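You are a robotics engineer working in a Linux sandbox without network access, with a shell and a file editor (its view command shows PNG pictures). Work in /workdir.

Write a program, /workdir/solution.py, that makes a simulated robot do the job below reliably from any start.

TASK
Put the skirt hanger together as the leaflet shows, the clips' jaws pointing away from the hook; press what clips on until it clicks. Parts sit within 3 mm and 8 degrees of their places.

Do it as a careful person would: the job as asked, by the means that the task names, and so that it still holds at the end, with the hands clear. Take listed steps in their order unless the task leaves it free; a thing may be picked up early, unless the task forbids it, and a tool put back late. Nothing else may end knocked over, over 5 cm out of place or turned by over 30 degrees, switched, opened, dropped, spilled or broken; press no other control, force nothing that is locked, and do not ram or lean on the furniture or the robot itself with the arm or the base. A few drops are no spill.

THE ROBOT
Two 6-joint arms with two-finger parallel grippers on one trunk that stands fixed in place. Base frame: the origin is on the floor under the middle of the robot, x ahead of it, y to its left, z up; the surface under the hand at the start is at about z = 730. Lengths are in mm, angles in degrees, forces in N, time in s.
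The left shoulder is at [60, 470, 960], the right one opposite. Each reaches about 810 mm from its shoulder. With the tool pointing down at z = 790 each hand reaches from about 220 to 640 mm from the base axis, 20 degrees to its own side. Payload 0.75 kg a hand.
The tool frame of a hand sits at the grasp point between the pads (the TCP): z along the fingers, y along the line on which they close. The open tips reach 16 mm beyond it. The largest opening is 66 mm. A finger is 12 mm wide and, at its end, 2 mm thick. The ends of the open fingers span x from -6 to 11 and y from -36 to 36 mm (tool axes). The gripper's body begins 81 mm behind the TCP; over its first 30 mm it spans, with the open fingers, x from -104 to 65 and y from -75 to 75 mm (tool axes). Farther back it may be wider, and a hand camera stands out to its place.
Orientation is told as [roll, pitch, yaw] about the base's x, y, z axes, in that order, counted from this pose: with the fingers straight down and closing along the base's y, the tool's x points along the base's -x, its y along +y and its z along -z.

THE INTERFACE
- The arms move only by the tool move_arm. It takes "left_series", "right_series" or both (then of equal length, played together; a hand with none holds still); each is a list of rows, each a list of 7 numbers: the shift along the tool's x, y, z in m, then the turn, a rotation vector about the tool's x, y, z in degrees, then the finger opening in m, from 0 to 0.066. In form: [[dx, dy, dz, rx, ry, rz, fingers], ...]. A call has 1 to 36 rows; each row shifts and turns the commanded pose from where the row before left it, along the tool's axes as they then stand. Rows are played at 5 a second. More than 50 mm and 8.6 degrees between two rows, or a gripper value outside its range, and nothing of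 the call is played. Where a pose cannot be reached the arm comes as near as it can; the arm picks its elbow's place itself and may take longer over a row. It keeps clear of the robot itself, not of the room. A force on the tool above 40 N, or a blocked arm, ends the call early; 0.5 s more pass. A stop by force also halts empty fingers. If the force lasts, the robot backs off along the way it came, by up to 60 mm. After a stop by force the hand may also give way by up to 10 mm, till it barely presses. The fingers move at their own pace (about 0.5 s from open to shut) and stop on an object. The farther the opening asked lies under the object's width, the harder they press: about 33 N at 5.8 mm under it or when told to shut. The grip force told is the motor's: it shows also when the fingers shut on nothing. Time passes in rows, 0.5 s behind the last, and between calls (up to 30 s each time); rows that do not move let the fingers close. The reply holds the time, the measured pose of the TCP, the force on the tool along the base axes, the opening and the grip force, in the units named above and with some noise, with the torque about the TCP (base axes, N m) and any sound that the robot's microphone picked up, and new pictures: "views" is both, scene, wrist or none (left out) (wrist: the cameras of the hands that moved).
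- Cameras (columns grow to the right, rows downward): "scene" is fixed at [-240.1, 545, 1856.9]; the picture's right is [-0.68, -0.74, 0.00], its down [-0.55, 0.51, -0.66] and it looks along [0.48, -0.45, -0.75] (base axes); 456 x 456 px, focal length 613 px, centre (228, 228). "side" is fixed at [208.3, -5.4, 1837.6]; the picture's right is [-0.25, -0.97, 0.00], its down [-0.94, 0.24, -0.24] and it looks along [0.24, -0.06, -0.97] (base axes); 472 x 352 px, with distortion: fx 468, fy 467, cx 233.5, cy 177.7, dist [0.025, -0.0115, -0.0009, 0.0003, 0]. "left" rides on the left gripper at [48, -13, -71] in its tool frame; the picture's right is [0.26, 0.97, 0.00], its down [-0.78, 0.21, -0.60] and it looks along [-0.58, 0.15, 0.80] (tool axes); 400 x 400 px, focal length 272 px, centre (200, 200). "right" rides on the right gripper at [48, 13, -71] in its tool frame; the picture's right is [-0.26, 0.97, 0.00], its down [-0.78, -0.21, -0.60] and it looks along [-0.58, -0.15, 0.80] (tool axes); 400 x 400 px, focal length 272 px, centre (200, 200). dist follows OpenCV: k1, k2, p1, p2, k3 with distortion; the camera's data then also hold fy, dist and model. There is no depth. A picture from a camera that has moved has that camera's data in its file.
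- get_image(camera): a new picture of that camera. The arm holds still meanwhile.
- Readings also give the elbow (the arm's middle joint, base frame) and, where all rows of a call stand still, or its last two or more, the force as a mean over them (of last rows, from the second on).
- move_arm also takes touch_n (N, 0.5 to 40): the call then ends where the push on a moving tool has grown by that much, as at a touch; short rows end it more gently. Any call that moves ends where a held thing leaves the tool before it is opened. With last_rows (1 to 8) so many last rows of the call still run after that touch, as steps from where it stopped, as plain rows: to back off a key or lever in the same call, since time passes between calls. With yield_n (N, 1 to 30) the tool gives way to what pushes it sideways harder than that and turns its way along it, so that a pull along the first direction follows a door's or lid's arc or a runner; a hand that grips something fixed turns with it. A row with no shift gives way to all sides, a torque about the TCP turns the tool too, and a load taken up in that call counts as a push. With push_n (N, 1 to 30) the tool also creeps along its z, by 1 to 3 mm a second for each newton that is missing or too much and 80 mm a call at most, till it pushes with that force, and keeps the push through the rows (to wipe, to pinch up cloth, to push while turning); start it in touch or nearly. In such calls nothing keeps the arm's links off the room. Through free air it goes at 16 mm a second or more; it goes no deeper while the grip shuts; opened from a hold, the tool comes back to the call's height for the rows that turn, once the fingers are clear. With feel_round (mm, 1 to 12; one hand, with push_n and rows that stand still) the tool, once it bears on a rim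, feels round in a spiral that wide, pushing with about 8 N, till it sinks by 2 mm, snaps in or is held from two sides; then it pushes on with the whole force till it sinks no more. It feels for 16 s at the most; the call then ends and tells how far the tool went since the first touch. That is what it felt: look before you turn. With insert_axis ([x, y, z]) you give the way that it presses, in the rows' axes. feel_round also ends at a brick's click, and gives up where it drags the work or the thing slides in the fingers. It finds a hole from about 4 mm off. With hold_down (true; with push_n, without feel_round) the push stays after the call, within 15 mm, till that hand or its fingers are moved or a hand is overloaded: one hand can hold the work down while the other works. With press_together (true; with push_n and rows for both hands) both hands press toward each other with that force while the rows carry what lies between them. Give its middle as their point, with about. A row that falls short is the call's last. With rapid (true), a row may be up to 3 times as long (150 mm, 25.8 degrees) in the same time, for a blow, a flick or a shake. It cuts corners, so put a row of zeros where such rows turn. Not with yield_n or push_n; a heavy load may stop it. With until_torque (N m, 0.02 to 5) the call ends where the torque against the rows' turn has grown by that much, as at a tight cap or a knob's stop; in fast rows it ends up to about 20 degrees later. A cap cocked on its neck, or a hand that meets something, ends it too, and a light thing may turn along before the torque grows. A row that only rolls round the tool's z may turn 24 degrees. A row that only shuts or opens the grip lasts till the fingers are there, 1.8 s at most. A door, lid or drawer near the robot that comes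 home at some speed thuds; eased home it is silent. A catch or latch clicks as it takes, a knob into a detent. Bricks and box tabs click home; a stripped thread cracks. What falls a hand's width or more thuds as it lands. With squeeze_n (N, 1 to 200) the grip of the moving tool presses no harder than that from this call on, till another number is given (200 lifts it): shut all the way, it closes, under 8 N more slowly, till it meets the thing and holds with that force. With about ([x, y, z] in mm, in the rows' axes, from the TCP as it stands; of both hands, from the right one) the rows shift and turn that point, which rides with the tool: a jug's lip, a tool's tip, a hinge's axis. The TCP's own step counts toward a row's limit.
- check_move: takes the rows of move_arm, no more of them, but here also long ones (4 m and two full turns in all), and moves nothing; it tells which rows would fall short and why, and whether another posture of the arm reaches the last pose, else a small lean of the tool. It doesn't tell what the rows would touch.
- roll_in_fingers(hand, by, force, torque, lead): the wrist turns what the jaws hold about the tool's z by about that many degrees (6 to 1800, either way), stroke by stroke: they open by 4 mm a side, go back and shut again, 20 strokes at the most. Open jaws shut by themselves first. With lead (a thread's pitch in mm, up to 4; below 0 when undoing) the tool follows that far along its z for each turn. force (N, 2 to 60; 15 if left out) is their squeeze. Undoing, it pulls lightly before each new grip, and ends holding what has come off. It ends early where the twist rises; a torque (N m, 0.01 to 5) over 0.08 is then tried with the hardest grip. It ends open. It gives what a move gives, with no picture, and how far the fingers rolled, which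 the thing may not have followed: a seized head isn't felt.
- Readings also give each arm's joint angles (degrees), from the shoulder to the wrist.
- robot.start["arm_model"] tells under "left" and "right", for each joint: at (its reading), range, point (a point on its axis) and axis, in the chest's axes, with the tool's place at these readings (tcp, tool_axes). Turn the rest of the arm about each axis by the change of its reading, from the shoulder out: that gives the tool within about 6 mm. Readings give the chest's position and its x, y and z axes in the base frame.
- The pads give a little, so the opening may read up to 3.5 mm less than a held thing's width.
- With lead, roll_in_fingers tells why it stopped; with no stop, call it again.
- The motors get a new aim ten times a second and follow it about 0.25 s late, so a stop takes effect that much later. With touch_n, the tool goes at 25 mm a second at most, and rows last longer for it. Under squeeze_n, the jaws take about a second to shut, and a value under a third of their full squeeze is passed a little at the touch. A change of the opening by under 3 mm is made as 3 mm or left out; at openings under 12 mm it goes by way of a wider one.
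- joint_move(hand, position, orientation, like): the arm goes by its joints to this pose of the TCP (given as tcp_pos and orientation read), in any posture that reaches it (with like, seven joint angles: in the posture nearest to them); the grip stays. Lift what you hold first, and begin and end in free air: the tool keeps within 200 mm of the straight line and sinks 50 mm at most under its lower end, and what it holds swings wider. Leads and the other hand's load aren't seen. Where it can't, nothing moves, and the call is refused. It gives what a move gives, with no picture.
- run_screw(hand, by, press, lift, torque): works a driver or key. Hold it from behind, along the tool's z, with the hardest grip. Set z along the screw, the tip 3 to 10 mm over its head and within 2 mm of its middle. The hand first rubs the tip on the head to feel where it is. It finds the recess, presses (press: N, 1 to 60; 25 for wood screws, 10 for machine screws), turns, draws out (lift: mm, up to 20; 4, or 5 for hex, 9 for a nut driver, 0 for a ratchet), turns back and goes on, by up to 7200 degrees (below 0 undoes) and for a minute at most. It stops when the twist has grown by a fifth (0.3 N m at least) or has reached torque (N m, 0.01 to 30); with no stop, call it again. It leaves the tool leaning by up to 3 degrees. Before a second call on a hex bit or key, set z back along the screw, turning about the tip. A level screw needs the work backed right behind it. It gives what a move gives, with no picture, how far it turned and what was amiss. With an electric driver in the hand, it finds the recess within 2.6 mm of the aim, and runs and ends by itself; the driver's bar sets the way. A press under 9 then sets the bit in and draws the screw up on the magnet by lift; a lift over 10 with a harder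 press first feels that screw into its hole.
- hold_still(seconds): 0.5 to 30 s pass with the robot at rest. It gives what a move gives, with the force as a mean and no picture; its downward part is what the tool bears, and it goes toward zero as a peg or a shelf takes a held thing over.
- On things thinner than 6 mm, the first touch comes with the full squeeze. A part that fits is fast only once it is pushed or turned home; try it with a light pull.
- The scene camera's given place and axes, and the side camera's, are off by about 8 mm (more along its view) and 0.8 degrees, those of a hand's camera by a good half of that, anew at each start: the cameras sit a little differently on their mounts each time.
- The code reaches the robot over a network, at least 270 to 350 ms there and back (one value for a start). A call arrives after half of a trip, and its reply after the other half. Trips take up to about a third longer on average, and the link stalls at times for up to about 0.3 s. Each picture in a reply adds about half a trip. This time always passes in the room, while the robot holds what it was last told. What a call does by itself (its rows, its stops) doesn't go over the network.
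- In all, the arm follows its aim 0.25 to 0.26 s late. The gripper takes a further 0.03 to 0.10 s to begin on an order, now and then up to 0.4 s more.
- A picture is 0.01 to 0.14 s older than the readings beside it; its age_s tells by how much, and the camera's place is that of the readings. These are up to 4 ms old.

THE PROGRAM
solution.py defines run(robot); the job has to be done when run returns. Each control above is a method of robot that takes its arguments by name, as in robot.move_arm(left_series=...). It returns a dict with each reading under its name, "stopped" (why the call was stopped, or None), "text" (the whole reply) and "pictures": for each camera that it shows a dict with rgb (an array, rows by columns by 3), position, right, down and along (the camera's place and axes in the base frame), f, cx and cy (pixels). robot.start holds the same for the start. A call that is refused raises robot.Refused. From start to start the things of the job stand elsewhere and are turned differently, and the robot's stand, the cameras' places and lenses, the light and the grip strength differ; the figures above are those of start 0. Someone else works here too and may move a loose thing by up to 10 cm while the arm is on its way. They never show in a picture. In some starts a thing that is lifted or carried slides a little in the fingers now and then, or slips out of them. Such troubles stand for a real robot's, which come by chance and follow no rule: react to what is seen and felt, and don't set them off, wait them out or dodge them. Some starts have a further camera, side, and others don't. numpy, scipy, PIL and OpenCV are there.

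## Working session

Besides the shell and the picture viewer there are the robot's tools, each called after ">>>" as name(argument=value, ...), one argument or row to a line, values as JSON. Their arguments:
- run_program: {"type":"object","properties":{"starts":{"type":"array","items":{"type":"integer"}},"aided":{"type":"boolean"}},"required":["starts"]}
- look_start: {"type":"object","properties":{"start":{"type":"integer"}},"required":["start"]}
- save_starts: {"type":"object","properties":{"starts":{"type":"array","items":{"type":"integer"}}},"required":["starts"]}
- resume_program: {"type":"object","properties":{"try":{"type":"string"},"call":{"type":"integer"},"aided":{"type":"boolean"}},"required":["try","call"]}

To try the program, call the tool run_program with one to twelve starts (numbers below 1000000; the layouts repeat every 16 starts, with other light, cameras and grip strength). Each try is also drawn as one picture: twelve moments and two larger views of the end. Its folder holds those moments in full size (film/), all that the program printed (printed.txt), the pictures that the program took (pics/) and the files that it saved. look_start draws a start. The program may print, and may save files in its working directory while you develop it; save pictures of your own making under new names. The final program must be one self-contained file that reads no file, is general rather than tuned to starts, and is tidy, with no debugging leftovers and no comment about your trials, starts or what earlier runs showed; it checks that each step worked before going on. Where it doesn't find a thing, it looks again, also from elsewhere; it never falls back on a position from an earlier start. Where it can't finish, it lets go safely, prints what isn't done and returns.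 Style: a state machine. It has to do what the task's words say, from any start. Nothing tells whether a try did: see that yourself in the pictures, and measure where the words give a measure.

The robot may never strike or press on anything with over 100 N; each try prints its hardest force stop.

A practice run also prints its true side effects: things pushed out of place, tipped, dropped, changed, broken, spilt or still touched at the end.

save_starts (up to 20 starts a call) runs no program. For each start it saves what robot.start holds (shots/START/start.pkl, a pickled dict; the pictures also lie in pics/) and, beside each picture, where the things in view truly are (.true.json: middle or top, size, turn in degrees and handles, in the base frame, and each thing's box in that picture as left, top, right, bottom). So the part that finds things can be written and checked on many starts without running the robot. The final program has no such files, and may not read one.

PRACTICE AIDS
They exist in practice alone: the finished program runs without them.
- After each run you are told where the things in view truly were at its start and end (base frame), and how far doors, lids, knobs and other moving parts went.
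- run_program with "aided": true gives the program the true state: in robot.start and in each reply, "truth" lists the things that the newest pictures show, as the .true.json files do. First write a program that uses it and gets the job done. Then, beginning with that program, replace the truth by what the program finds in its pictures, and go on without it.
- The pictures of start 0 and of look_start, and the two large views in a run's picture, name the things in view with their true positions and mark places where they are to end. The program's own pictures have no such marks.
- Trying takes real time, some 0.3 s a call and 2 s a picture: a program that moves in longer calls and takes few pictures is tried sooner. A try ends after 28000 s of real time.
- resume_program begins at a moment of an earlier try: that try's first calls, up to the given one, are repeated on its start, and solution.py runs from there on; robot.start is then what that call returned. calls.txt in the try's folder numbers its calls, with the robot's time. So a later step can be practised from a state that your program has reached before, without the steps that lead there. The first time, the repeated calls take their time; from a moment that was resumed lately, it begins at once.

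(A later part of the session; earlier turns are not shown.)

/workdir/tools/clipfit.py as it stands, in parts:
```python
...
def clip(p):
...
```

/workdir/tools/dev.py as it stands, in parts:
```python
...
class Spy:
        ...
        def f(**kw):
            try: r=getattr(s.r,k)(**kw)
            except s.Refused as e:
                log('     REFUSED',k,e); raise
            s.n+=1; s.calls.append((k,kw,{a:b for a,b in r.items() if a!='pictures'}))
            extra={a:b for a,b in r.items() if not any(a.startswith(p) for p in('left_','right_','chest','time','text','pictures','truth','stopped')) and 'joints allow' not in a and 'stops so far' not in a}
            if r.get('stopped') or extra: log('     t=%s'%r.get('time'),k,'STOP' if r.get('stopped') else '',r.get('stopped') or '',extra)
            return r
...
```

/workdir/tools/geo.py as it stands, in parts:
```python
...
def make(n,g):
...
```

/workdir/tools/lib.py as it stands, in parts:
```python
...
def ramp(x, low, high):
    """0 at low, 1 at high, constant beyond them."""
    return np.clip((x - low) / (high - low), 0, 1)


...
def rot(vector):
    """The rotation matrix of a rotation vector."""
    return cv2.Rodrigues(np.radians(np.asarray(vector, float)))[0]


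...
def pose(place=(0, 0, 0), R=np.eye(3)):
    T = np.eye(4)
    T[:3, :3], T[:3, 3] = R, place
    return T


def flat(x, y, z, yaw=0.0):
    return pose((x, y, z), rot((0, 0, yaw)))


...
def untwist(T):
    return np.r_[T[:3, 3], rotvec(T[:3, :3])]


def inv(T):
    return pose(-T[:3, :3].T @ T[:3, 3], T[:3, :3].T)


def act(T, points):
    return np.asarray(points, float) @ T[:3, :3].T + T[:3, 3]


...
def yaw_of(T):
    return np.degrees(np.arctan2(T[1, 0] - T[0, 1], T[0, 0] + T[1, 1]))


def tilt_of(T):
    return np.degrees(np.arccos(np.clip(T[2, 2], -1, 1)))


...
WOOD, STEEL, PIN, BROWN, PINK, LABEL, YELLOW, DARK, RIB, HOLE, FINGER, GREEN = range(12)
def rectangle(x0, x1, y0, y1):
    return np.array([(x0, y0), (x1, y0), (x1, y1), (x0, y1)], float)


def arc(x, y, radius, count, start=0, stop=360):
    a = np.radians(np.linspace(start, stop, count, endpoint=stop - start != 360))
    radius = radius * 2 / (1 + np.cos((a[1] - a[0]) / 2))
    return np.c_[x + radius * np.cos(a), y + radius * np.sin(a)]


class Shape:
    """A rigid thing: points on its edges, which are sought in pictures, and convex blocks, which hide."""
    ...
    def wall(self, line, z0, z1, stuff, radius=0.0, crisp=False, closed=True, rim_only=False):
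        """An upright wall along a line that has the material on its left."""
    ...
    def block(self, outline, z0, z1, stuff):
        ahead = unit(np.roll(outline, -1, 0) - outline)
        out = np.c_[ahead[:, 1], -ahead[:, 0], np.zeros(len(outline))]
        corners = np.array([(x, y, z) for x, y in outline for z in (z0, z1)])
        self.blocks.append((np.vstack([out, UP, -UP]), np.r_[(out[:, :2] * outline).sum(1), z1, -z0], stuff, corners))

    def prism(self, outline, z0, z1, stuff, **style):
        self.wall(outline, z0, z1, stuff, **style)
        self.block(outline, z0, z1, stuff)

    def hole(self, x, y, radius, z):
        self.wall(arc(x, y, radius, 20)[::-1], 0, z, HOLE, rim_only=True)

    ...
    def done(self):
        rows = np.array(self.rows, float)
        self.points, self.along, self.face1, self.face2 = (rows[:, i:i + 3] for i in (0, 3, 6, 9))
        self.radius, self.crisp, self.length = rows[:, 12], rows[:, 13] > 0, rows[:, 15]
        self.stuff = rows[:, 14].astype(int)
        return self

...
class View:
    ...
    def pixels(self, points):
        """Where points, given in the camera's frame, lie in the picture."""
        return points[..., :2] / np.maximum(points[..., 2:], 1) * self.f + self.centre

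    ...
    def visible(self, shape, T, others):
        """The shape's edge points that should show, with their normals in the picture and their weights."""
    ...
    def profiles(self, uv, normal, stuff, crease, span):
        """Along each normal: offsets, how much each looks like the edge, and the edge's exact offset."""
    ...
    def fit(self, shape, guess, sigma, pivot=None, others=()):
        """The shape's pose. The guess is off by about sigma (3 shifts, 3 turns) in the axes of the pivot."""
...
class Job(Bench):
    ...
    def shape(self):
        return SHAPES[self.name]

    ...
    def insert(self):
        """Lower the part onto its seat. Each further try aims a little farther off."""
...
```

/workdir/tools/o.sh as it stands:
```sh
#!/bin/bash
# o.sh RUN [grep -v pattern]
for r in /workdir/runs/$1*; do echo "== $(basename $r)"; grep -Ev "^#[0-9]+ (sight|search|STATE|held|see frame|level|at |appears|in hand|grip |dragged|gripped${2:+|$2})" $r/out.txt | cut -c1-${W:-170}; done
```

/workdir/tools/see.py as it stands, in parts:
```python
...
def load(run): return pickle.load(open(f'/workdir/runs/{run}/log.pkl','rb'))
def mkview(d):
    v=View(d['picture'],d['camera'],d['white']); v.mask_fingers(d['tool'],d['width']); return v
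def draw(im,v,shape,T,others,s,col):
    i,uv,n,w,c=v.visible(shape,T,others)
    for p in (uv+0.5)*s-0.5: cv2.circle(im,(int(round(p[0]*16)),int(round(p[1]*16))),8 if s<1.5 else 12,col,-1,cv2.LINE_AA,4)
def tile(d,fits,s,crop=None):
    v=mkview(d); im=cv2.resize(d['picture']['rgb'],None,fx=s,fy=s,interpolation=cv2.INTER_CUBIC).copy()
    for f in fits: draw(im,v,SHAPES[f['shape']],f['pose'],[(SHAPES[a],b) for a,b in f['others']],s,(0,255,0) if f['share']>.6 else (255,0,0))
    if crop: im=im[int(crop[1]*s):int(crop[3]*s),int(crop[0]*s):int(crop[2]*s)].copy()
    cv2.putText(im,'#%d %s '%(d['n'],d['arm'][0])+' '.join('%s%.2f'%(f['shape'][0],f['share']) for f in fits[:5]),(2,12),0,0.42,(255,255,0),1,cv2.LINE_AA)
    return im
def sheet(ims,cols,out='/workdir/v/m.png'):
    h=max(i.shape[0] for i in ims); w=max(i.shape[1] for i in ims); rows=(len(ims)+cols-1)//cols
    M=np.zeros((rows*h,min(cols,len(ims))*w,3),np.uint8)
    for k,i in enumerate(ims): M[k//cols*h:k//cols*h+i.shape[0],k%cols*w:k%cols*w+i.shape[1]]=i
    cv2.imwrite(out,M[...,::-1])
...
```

```bash
cd /workdir; W=200 tools/o.sh 026
```

```text
== 026_start0
#0 move right 10.42 (404.0 -314.0 735.0 y-87.3 t0.0) (-1.6 0.9 20.1 y180.0 t172.0) True
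#2 inspect [0.77, 0.44] 0.77 190.82 (407.2 -315.1 737.3 y-85.5 t0.8) true(413 -321 735 y-86 t0)
#13 hover [-0.48 -0.66 13.39 -0.02 -0.51  0.16] bias(0.8 -0.7 0.1 y0.2)
#14 probe [-2.58  0.1   7.73  0.32  0.26 -0.07] [1.7 2.  2.5]
#15 down [-3.95  0.23  3.36  0.24  0.77 -0.1 ] [0.9 2.  6. ]
#15 IN clip 0
#16 press [-3.96  0.64  3.12  0.44  0.86 -0.05] [-1.1  0.7 12.3]
#17 press [-3.62  0.63  3.02  0.44  0.76 -0.05] [-1.8 -1.6 17. ]
#18 press [-2.81  0.32  1.81  0.44  0.47  0.26] [ 1.2  3.3 21.5]
#19 press [-1.48 -0.27 -0.11  0.44  0.17  0.35] [-2.1  0.5 28.1]
#23 CHECK clip 0.92 [ 0.85 -0.12  2.47  2.27 -4.53  1.32] true(419 -18 732 y-90 t4)
#25 found 0.83 (410.0 -12.0 730.0 y90.9 t0.0)
#25 found 0.31 (662.0 86.0 730.0 y72.7 t0.0)
#25 found 0.31 (472.0 -130.0 730.0 y81.8 t0.0)
#25 move right 18.13 (410.0 -12.0 730.0 y90.9 t0.0) (3.8 0.9 19.7 y0.0 t180.0) True
#26 inspect [0.47, 0.71] 0.71 159.92 (411.5 -9.3 729.7 y-87.3 t0.9) true(419 -18 732 y-90 t4)
#27 CHECK clip 0.84 [-0.04 -0.01  2.2   2.4  -1.37  0.41] true(419 -18 732 y-90 t4)
#33 press [ -0.23  10.21  15.81  13.07  -0.04 179.49] [-3.  -6.4 13.8]
#34      t=619.6 move_arm   {'heard': 'snap'}
#34 press [  0.07  10.22  14.85  13.35   0.08 179.24] [-1.3 -3.5 18.5]
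#37 CHECK clip 0.9 [-0.18 -0.07  1.16  0.84  0.75  0.75] true(419 -19 733 y-90 t0)
#37 MARK 6 t= 624.0 cpu 2
#37 move right 3.47 (472.0 -130.0 730.0 y81.8 t0.0) (3.8 0.9 19.7 y0.0 t180.0) True
#38 inspect [0.0, 0.0] 0.0 157.29 (472.0 -130.0 730.0 y81.8 t0.0) true(419 -19 733 y-90 t0)
#38 move right 3.14 (328.0 -314.0 735.0 y100.0 t0.0) (-3.8 0.9 19.7 y0.0 t180.0) True
#39 inspect [0.52, 0.98] 0.98 175.3 (329.6 -314.6 735.7 y-85.5 t0.9) true(335 -321 735 y-86 t0)
#39 move right 2.17 (329.6 -314.6 735.7 y-85.5 t0.9) (-3.8 0.9 19.7 y0.0 t180.0) True
#40 inspect [0.84, 0.49] 0.84 182.27 (329.4 -315.2 736.8 y-85.5 t0.6) true(335 -321 735 y-86 t0)
#45 HIGH
#52 found 0.83 (332.0 -312.0 730.0 y-87.3 t0.0)
#52 found 0.43 (398.0 -256.0 730.0 y163.6 t0.0)
#52 move right 2.11 (332.0 -312.0 730.0 y-87.3 t0.0) (-3.8 0.9 19.7 y0.0 t180.0) True
#53 inspect [0.81, 0.42] 0.81 192.31 (330.3 -315.3 736.4 y-85.5 t0.3) true(336 -321 735 y-86 t0)
#63 hover [-0.21 -0.2  13.44 -0.19  0.09 -0.14] bias(-0.7 -1.2 0.8 y-0.1)
#64 probe [ 0.96  0.09  4.58  0.03 -0.35  0.2 ] [-0.3 -0.9  1.8]
#65 down [ 0.88  0.24  1.89 -0.05 -0.15  0.09] [-3.1 -3.6  9.9]
#65 IN clip 0
#66 press [ 0.37  0.85  1.46  0.16  0.02 -0.13] [ 1.5  0.7 15.5]
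#67      t=700.4 move_arm   {'heard': 'snap'}
#67 press [ 0.85  0.54  0.57  0.06  0.03 -0.13] [-0.9 -2.6 19.6]
#71 CHECK clip 0.83 [ 0.19 -0.64  1.81  0.5  -0.82 -0.49] true(418 -170 733 y-91 t0)
#71 MARK 7 t= 706.2 cpu 3
#71 move right 1.61 (398.0 -256.0 730.0 y163.6 t0.0) (-3.8 0.9 19.7 y0.0 t180.0) True
#72 inspect [0.0, 0.0] 0.0 172.91 (398.0 -256.0 730.0 y163.6 t0.0) true(418 -170 733 y-91 t0)
#72 move right 1.96 (408.0 -386.0 735.0 y-96.4 t0.0) (-3.8 0.9 19.7 y0.0 t180.0) True
#73 inspect [0.81, 0.55] 0.81 185.9 (408.0 -387.4 737.3 y-94.4 t0.3) true(413 -394 735 y-95 t0)
#84 hover [-0.02 -0.65 13.48 -0.24  0.03 -0.01] bias(-1.9 -0.8 -0.5 y-0.0)
#85 probe [-2.41  2.42 10.71  0.49  0.61  0.02] [-2.4 -4.2  6.8]
#90 hover [-0.16  0.04 13.53 -0.05  0.13  0.29] bias(-2.5 -0.3 -1.3 y0.3)
#91 probe [ 0.8  -1.23  4.3  -0.44 -0.1  -0.34] [-3.8 -8.5  2.5]
#92 down [ 0.11 -0.02  0.33 -0.12  0.08 -0.28] [-5.  -7.   4.6]
#92 IN clip 1
#93 press [-0.81  0.63 -0.09 -0.02  0.18 -0.28] [-3.1 -6.1 11.9]
#94      t=753.3 move_arm   {'heard': 'snap'}
#94 press [-0.39  0.48 -0.87 -0.12  0.08 -0.38] [-1.8 -3.6 18.2]
#98 CHECK clip 0.83 [ 0.44 -0.53  1.48 -0.18 -1.16 -0.26] true(361 -20 733 y-91 t0)
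#98 MARK 8 t= 759.1 cpu 4
#98 move right 2.11 (328.0 -386.0 735.0 y-96.4 t0.0) (-3.8 0.9 19.7 y0.0 t180.0) True
#99 inspect [0.79, 0.55] 0.79 184.48 (329.8 -388.8 736.9 y-94.5 t0.4) true(335 -394 735 y-95 t0)
#110 hover [-0.52 -0.42 13.36  0.07  0.11  0.08] bias(-1.9 -1.3 -0.3 y0.1)
#111 probe [-0.65  0.12  5.06  0.    0.08  0.03] [-4.3 -2.5  1.7]
#112 down [-1.18  1.    0.91  0.23  0.15  0.  ] [-3.9 -3.7  7.4]
#112 IN clip 0
#113 press [-1.47  1.24  0.78 -0.18  0.29 -0.08] [-4.2 -4.3 13.4]
#114      t=789.5 move_arm   {'heard': 'snap'}
#114 press [-0.81  1.07 -0.32 -0.17  0.18  0.01] [-2.1 -2.3 18.9]
#118 CHECK clip 0.8 [ 0.71 -0.54  1.95 -0.35 -0.79 -0.32] true(360 -170 733 y-91 t0)
#118 MARK 9 t= 795.5 cpu 5
#118 move right 2.28 (408.0 -462.0 735.0 y-87.3 t0.0) (-3.8 0.9 19.7 y0.0 t180.0) True
#119 inspect [0.78, 0.53] 0.78 188.09 (409.1 -463.8 737.4 y-87.5 t0.5) true(413 -470 735 y-88 t0)
#125 SLID [ 0.76  0.    0.   -0.    0.    0.  ]
#128 hover [ 0.63  0.4  14.22  0.33  0.04  0.29] bias(-1.6 -0.1 -0.3 y0.3)
#129 probe [ 0.19  0.28  4.    0.04 -0.34  0.58] [-4.  -7.9  2.3]
#130 down [-0.79  0.28  0.86  0.07  0.13  0.13] [-0.3 -0.9  7.6]
#130 IN clip 0
#131 press [-0.95  0.34  0.67 -0.03  0.23 -0.07] [-1.4 -1.7 11.7]
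#132      t=825.6 move_arm   {'heard': 'snap'}
#132 press [-0.91  0.61 -0.51 -0.13  0.32 -0.28] [ 1.8  1.9 17.9]
#136 CHECK clip 0.83 [ 0.63 -0.52  1.5  -0.42 -0.79 -0.2 ] true(302 -19 733 y-91 t0)
#136 MARK 10 t= 831.2 cpu 5
#136 move right 2.46 (330.0 -462.0 735.0 y-87.3 t0.0) (-3.8 0.9 19.7 y0.0 t180.0) True
#137 inspect [0.8, 0.56] 0.8 185.43 (331.0 -464.8 736.6 y-87.5 t0.2) true(335 -470 735 y-88 t0)
#143 SLID [0.  0.  0.  0.  0.9 0. ]
#149 hover [-0.07  0.17 13.26  0.03 -0.01 -0.14] bias(-1.6 0.2 -1.3 y-0.1)
#150 probe [ 0.84 -0.21  5.06 -0.13 -0.22  0.22] [ 0.3 -0.6  2.8]
#151 down [ 0.6  -0.42  0.63  0.01 -0.15  0.29] [-1.  -1.9  8.2]
#151 IN clip 0
#152 press [ 0.05 -0.04  0.3   0.12  0.04  0.28] [ 0.9 -0.8 15.1]
#153      t=865.8 move_arm   {'heard': 'snap'}
#153 press [ 0.61 -0.31 -0.7   0.12 -0.06  0.37] [ 1.3  1.2 20.1]
#157 CHECK clip 0.8 [ 0.71 -0.79  2.15 -0.44 -0.61 -0.27] true(299 -171 733 y-91 t0)
#157 MARK 11 t= 871.6 cpu 6
#157 move right 1.25 (528.0 -330.0 743.0 y-88.2 t0.0) (0.0 -39.2 17.2 y0.0 t180.0) True
#158 inspect [0.58] 0.58 483.97 (528.5 -331.6 745.4 y-89.2 t1.1) true(534 -340 742 y-90 t0)
#169 hover [ 0.23 -0.47 15.86 -0.04  0.06 -0.12] bias(1.5 -1.6 0.5 y-0.1)
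#170 probe [-0.46 -0.17 10.23  0.08  0.15 -0.05] [-4.1 -5.1  1.3]
#171 down [-1.16  0.57  1.8   0.2   0.23 -0.1 ] [-5.2 -5.5  3.9]
#171 IN hook 0
#172 press [-1.26  0.77  1.4   0.19  0.22 -0.2 ] [ 0.3 -1.2 10.5]
#176 CHECK hook 0.41 [-0.73 -0.17 -1.73 -2.43  0.1  -0.39] true(525 -96 729 y-91 t7)
#178 found 0.72 (516.0 -88.0 730.0 y-88.2 t0.0)
#178 found 0.3 (452.0 -110.0 730.0 y133.3 t0.0)
#178 found 0.3 (596.0 -70.0 730.0 y-72.8 t0.0)
#178 move right 155.17 (452.0 -110.0 730.0 y133.3 t0.0) (-0.0 -46.8 17.2 y0.0 t180.0) True
#179 inspect [0.06] 0.06 229.54 (458.8 -115.5 730.8 y136.0 t0.1) true(525 -96 729 y-91 t7)
#179 move right 4.01 (516.0 -88.0 730.0 y-88.2 t0.0) (0.0 -39.2 17.2 y0.0 t180.0) True
#180 inspect [0.39] 0.39 485.11 (515.4 -87.4 736.0 y-90.0 t2.0) true(525 -96 729 y-91 t7)
#180 move right 26.11 (596.0 -70.0 730.0 y-72.8 t0.0) (-0.0 -45.9 17.4 y90.0 t156.0) True
#181 inspect [0.14] 0.14 416.08 (599.2 -71.1 727.9 y-73.8 t0.6) true(525 -96 729 y-91 t7)
#186 found 0.32 (268.0 -620.0 743.0 y-93.3 t0.0)
#186 move right 24.29 (268.0 -620.0 743.0 y-93.3 t0.0) (-0.0 -44.6 17.6 y-90.0 t172.0) True
#187 inspect [0.06] 0.06 307.38 (263.7 -617.3 744.1 y-89.9 t0.1) true(525 -96 729 y-91 t7)
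#192 found 0.69 (518.0 -88.0 730.0 y-88.2 t0.0)
#192 found 0.3 (454.0 -110.0 730.0 y133.3 t0.0)
#192 move right 156.1 (454.0 -110.0 730.0 y133.3 t0.0) (-0.0 -46.8 17.2 y0.0 t180.0) True
#193 inspect [0.05] 0.05 269.75 (459.9 -115.8 732.5 y136.2 t0.2) true(525 -96 729 y-91 t7)
#193 move right 4.77 (518.0 -88.0 730.0 y-88.2 t0.0) (0.0 -39.2 17.2 y0.0 t180.0) True
#194 inspect [0.35] 0.35 411.41 (516.5 -87.3 733.6 y-88.4 t0.5) true(525 -96 729 y-91 t7)
#200 found 0.39 (722.0 272.0 743.0 y10.3 t0.0)
#200 found 0.33 (696.0 212.0 743.0 y123.1 t0.0)
#211 found 0.64 (516.0 -88.0 730.0 y-88.2 t0.0)
#211 move right 4.01 (516.0 -88.0 730.0 y-88.2 t0.0) (0.0 -39.2 17.2 y0.0 t180.0) True
#212 inspect [0.35] 0.35 471.76 (515.9 -87.4 735.4 y-89.0 t1.8) true(525 -96 729 y-91 t7)
#218 found 0.38 (722.0 272.0 743.0 y10.3 t0.0)
#218 found 0.34 (696.0 212.0 743.0 y123.1 t0.0)
#224 found 0.3 (612.0 -440.0 730.0 y35.9 t0.0)
#224 move right 11.56 (612.0 -440.0 730.0 y35.9 t0.0) (0.0 -39.2 17.2 y0.0 t180.0) True
#225 inspect [0.09] 0.09 483.72 (606.0 -441.4 731.2 y37.1 t0.2) true(525 -96 729 y-91 t7)
#230 found 0.66 (516.0 -88.0 730.0 y-88.2 t0.0)
#230 move right 4.01 (516.0 -88.0 730.0 y-88.2 t0.0) (0.0 -39.2 17.2 y0.0 t180.0) True
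#231 inspect [0.34] 0.34 414.0 (516.5 -87.7 732.8 y-88.4 t0.7) true(525 -96 729 y-91 t7)
#237 found 0.39 (722.0 272.0 743.0 y10.3 t0.0)
#237 found 0.34 (694.0 214.0 743.0 y123.1 t0.0)
#248 found 0.67 (516.0 -88.0 730.0 y-88.2 t0.0)
#248 found 0.31 (452.0 -110.0 730.0 y133.3 t0.0)
#248 move right 155.17 (452.0 -110.0 730.0 y133.3 t0.0) (-0.0 -46.8 17.2 y0.0 t180.0) True
#249 inspect [0.05] 0.05 133.62 (459.6 -116.5 729.7 y136.5 t0.0) true(525 -96 729 y-91 t7)
#249 move right 4.01 (516.0 -88.0 730.0 y-88.2 t0.0) (0.0 -39.2 17.2 y0.0 t180.0) True
#250 inspect [0.38] 0.38 474.43 (515.6 -87.6 735.6 y-90.0 t1.9) true(525 -96 729 y-91 t7)
#256 found 0.42 (720.0 270.0 743.0 y15.4 t0.0)
#256 found 0.35 (698.0 214.0 743.0 y123.1 t0.0)
#267 found 0.69 (516.0 -88.0 730.0 y-88.2 t0.0)
#267 found 0.31 (452.0 -110.0 730.0 y133.3 t0.0)
#270 END 11 t= 1185.5 cpu 23
```

```bash
cd /workdir && python3 - <<'E'
import sys
sys.path.insert(0,'/workdir/tools')
from see import *
calls,DATA,V,F=load('026_start0')
ims=[]
for n in (158,163,164,165,166,176,178):
    ks=[k for k,d in enumerate(V) if d['n']==n]
    if ks: ims.append(tile(V[ks[0]],[f for f in F if f['view'] in ks and f['shape']=='hook'][-1:],1.6))
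sheet(ims,3)
E
```

```text
(no output)
```

View /workdir/v/m.png

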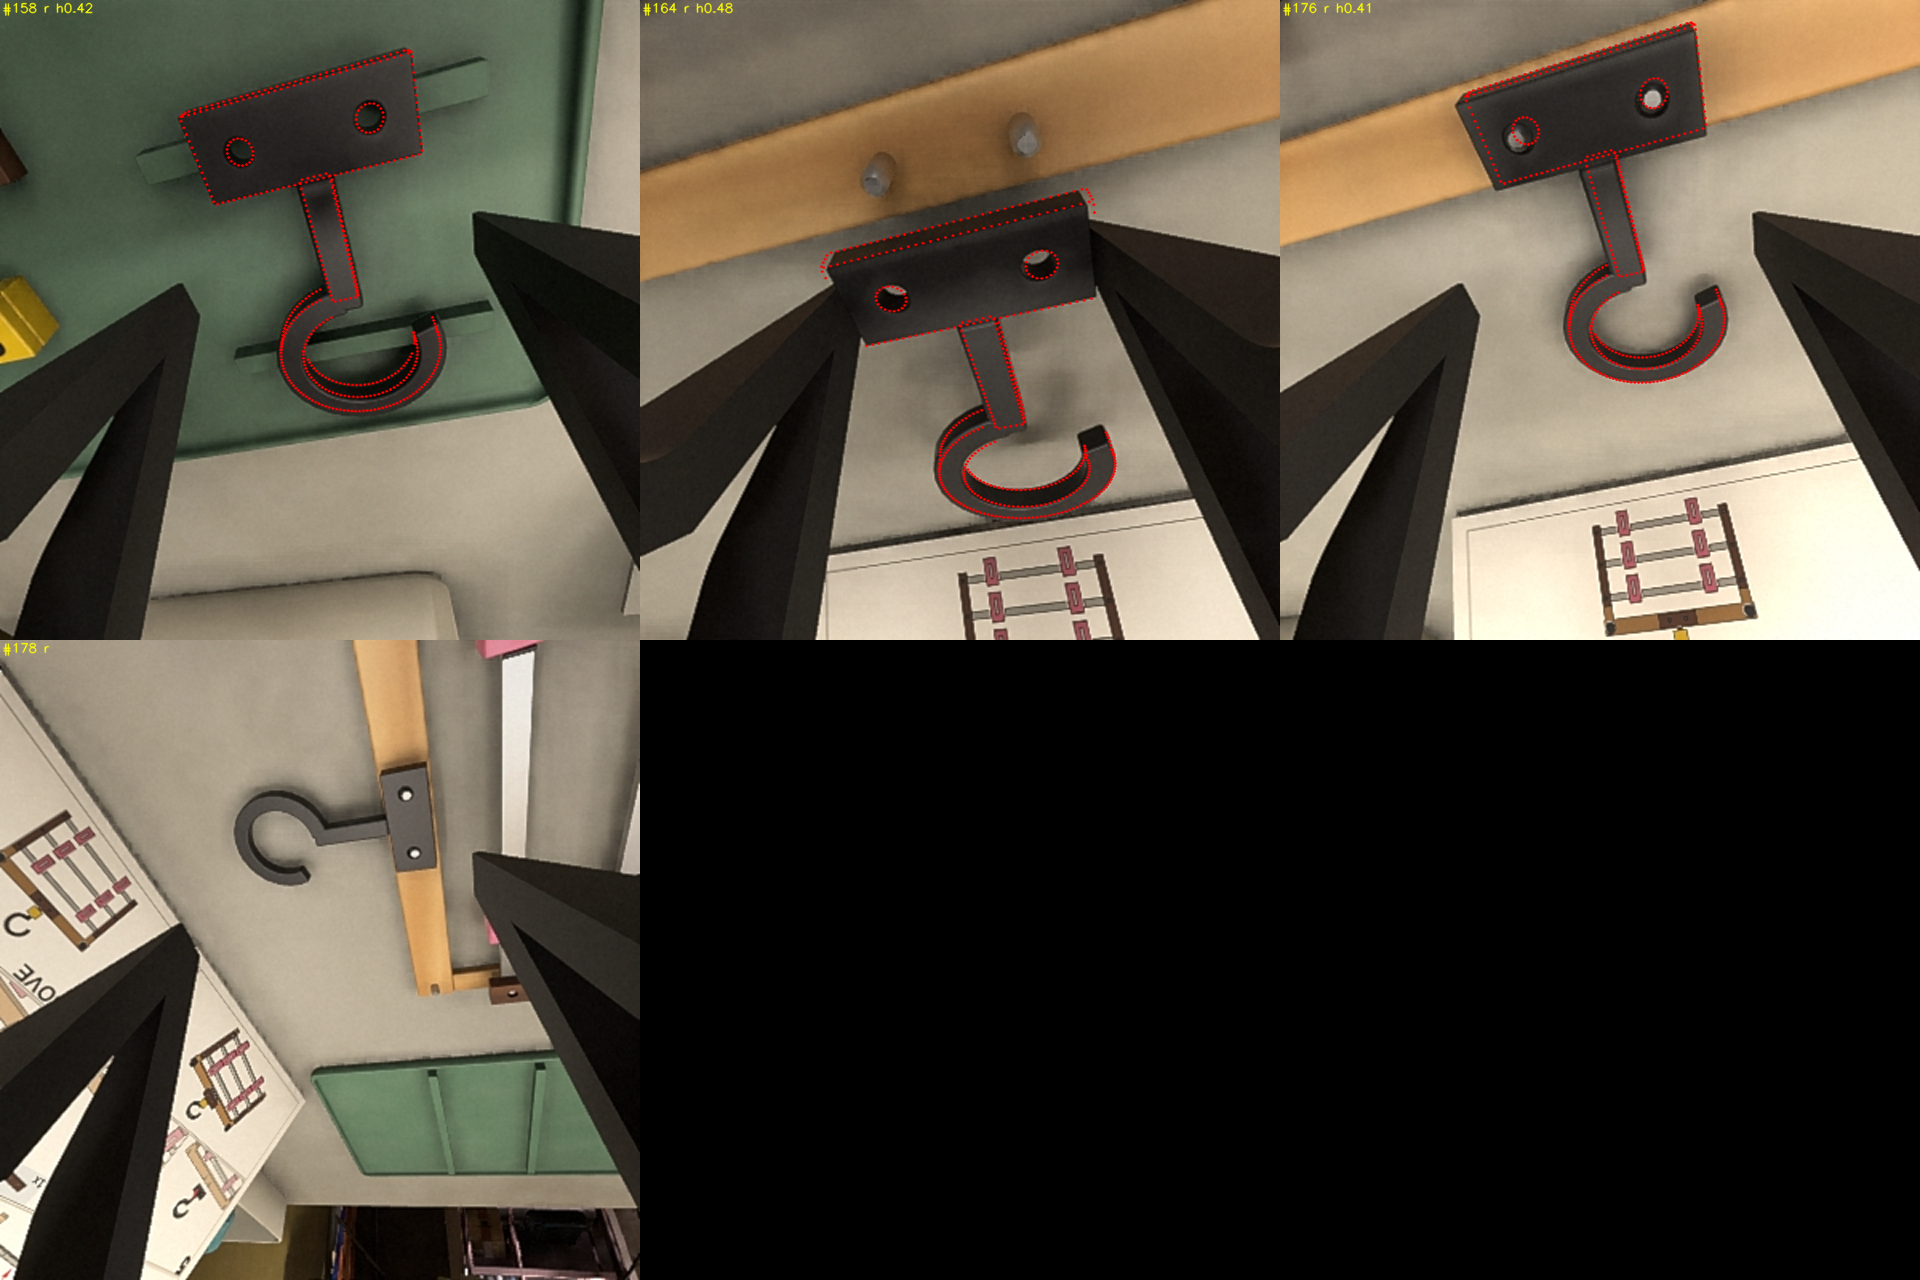

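```bash
cd /workdir && cat > tools/partfit.py <<'E'
import sys
sys.path.insert(0,'/workdir/tools')
from see import *
def score(v,shape,T):
    i,uv,n,w,c=v.visible(shape,T,())
    off,sc,ex=v.profiles(uv,n,shape.stuff[i],c,4)
    pick=(np.arange(len(i)),(sc*np.exp(-0.5*(off/2.5)**2)).argmax(1))
    return (w*ramp(sc[pick],.05,.4)*(0.7*np.exp(-0.5*(ex[pick]/0.8)**2)+.3*np.exp(-0.5*(ex[pick]/2)**2))).sum()/w.sum()
def optimise(make,p,inst,steps={},its=6,sc=1.6,crop=None):
    """inst: list of [view dict, pose, sigma]"""
    vs=[mkview(d) for d,_,_ in inst]; Ts=[T for _,T,_ in inst]
    for it in range(its):
        sh=make(p); sh_=[]
        for j,(d,T0,sg) in enumerate(inst):
            f=vs[j].fit(sh,T0,sg); Ts[j]=f.pose; sh_.append(round(float(f.share),2))
        for k in p:
            st=(0.4 if it<2 else .15)*steps.get(k,1); best=None
            if st==0: continue
            for dd in (0,-st,st,-2*st,2*st):
                q=dict(p); q[k]+=dd
                if k.startswith('r') and q[k]<0: continue
                s2=make(q); m=np.mean([score(v,s2,T) for v,T in zip(vs,Ts)])
                if best is None or m>best[0]+1e-3: best=(m,q)
            p=best[1]
        print(round(best[0],3),sh_,{k:round(x,2) for k,x in p.items()})
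    for (d,_,_),T in zip(inst,Ts): print(d['n'],untwist(T)[:3],round(yaw_of(T),1),round(tilt_of(T),1))
    ims=[]; sh=make(p)
    for (d,_,_),v,T in zip(inst,vs,Ts):
        im=cv2.resize(d['picture']['rgb'],None,fx=sc,fy=sc,interpolation=cv2.INTER_CUBIC).copy(); draw(im,v,sh,T,(),sc,(0,255,0))
        if crop:
            u=(v.pixels(act(inv(v.camera)@T,(0,0,5)))*sc).astype(int); u=np.clip(u,crop,im.shape[0]-crop); im=im[u[1]-crop:u[1]+crop,u[0]-crop:u[0]+crop]
        ims.append(im)
    sheet(ims,3 if not crop else 4); return p
E
cat > /tmp/h.py <<'E'
import sys; sys.path.insert(0,'/workdir/tools')
from partfit import *
def hook(p):
    s=Shape(1.5); h=p['h']
    s.prism(rectangle(-p['w'],p['w'],p['y0'],p['y1']),0,h,DARK,crisp=True)
    s.prism(rectangle(-p['n'],p['n'],p['y1']-1,p['ny']),p['nz'],p['nh'],DARK,crisp=True)
    for k in (-1,1): s.hole(k*16,-43,p['rh'],h)
    outer,inner=arc(p['cx'],p['cy'],p['ro'],30,-75,195),arc(p['cx'],p['cy'],p['ri'],30,-75,195)
    s.wall(outer,p['nz'],p['nh'],DARK,crisp=True,closed=False); s.wall(inner[::-1],p['nz'],p['nh'],DARK,crisp=True,closed=False)
    for i in range(0,27,3): s.block(np.array([inner[i],outer[i],outer[i+3],inner[i+3]]),p['nz'],p['nh'],DARK)
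    return s.done()
calls,DATA,V,F=load('026_start0')
G=lambda n:[d for d in V if d['n']==n][0]
L=lambda n:[f for f in F if V[f['view']]['n']==n and f['shape']=='hook'][-1]['pose']
tip=flat(516,-87.5,734.5,-90)@pose(R=rot((-6.5,0,0)))
inst=[[G(158),flat(528.5,-331.6,743,-89.2),(2,2,1,.4,.4,1)],[G(162),L(162),(2,2,3,1,1,1)],[G(164),L(164),(2,2,3,1,1,1)],[G(176),tip,(3,3,2,2,2,1)],[G(180),tip,(3,3,2,2,2,1)],[G(178),tip,(3,3,2,2,2,1)]]
optimise(hook,dict(h=7,w=27,y0=-53.8,y1=-32.1,n=4,ny=5,nz=0,nh=7.5,rh=3.2,cx=0,cy=28.7,ro=26.3,ri=18.9),inst,its=7)
E
python3 /tmp/h.py
```

```text
0.694 [0.61, 0.64, 0.57, 0.57, 0.56, 0.76] {'h': 7, 'w': 27, 'y0': -53.8, 'y1': -32.1, 'n': 4.8, 'ny': 5, 'nz': 0, 'nh': 7.5, 'rh': 3.6, 'cx': 0.4, 'cy': 28.3, 'ro': 27.1, 'ri': 18.9}
0.744 [0.8, 0.8, 0.72, 0.7, 0.74, 0.81] {'h': 7, 'w': 27, 'y0': -53.8, 'y1': -32.1, 'n': 4.8, 'ny': 5, 'nz': 0.4, 'nh': 7.5, 'rh': 3.6, 'cx': 0.4, 'cy': 28.3, 'ro': 27.1, 'ri': 18.9}
0.755 [0.81, 0.82, 0.75, 0.73, 0.72, 0.82] {'h': 7, 'w': 26.85, 'y0': -53.8, 'y1': -32.1, 'n': 4.8, 'ny': 5, 'nz': 0.55, 'nh': 7.5, 'rh': 3.75, 'cx': 0.4, 'cy': 28.3, 'ro': 27.25, 'ri': 18.9}
0.758 [0.81, 0.82, 0.76, 0.75, 0.73, 0.82] {'h': 7, 'w': 26.85, 'y0': -53.8, 'y1': -32.1, 'n': 4.8, 'ny': 5, 'nz': 0.55, 'nh': 7.5, 'rh': 3.75, 'cx': 0.4, 'cy': 28.3, 'ro': 27.25, 'ri': 18.9}
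0.758 [0.81, 0.82, 0.76, 0.75, 0.73, 0.82] {'h': 7, 'w': 26.85, 'y0': -53.8, 'y1': -32.1, 'n': 4.8, 'ny': 5, 'nz': 0.55, 'nh': 7.5, 'rh': 3.75, 'cx': 0.4, 'cy': 28.3, 'ro': 27.25, 'ri': 18.9}
0.758 [0.81, 0.82, 0.76, 0.75, 0.73, 0.82] {'h': 7, 'w': 26.85, 'y0': -53.8, 'y1': -32.1, 'n': 4.8, 'ny': 5, 'nz': 0.55, 'nh': 7.5, 'rh': 3.75, 'cx': 0.4, 'cy': 28.3, 'ro': 27.25, 'ri': 18.9}
0.758 [0.81, 0.82, 0.76, 0.75, 0.73, 0.82] {'h': 7, 'w': 26.85, 'y0': -53.8, 'y1': -32.1, 'n': 4.8, 'ny': 5, 'nz': 0.55, 'nh': 7.5, 'rh': 3.75, 'cx': 0.4, 'cy': 28.3, 'ro': 27.25, 'ri': 18.9}
158 [ 528.34 -331.62  744.39] -89.3 0.5
162 [ 528.24 -332.16  744.36] -89.8 0.7
164 [537.43 -91.93 753.35] -89.9 0.9
176 [515.24 -87.69 738.28] -89.5 7.3
180 [515.28 -87.64 738.27] -89.5 7.3
178 [514.59 -88.36 738.66] -90.0 6.5
```

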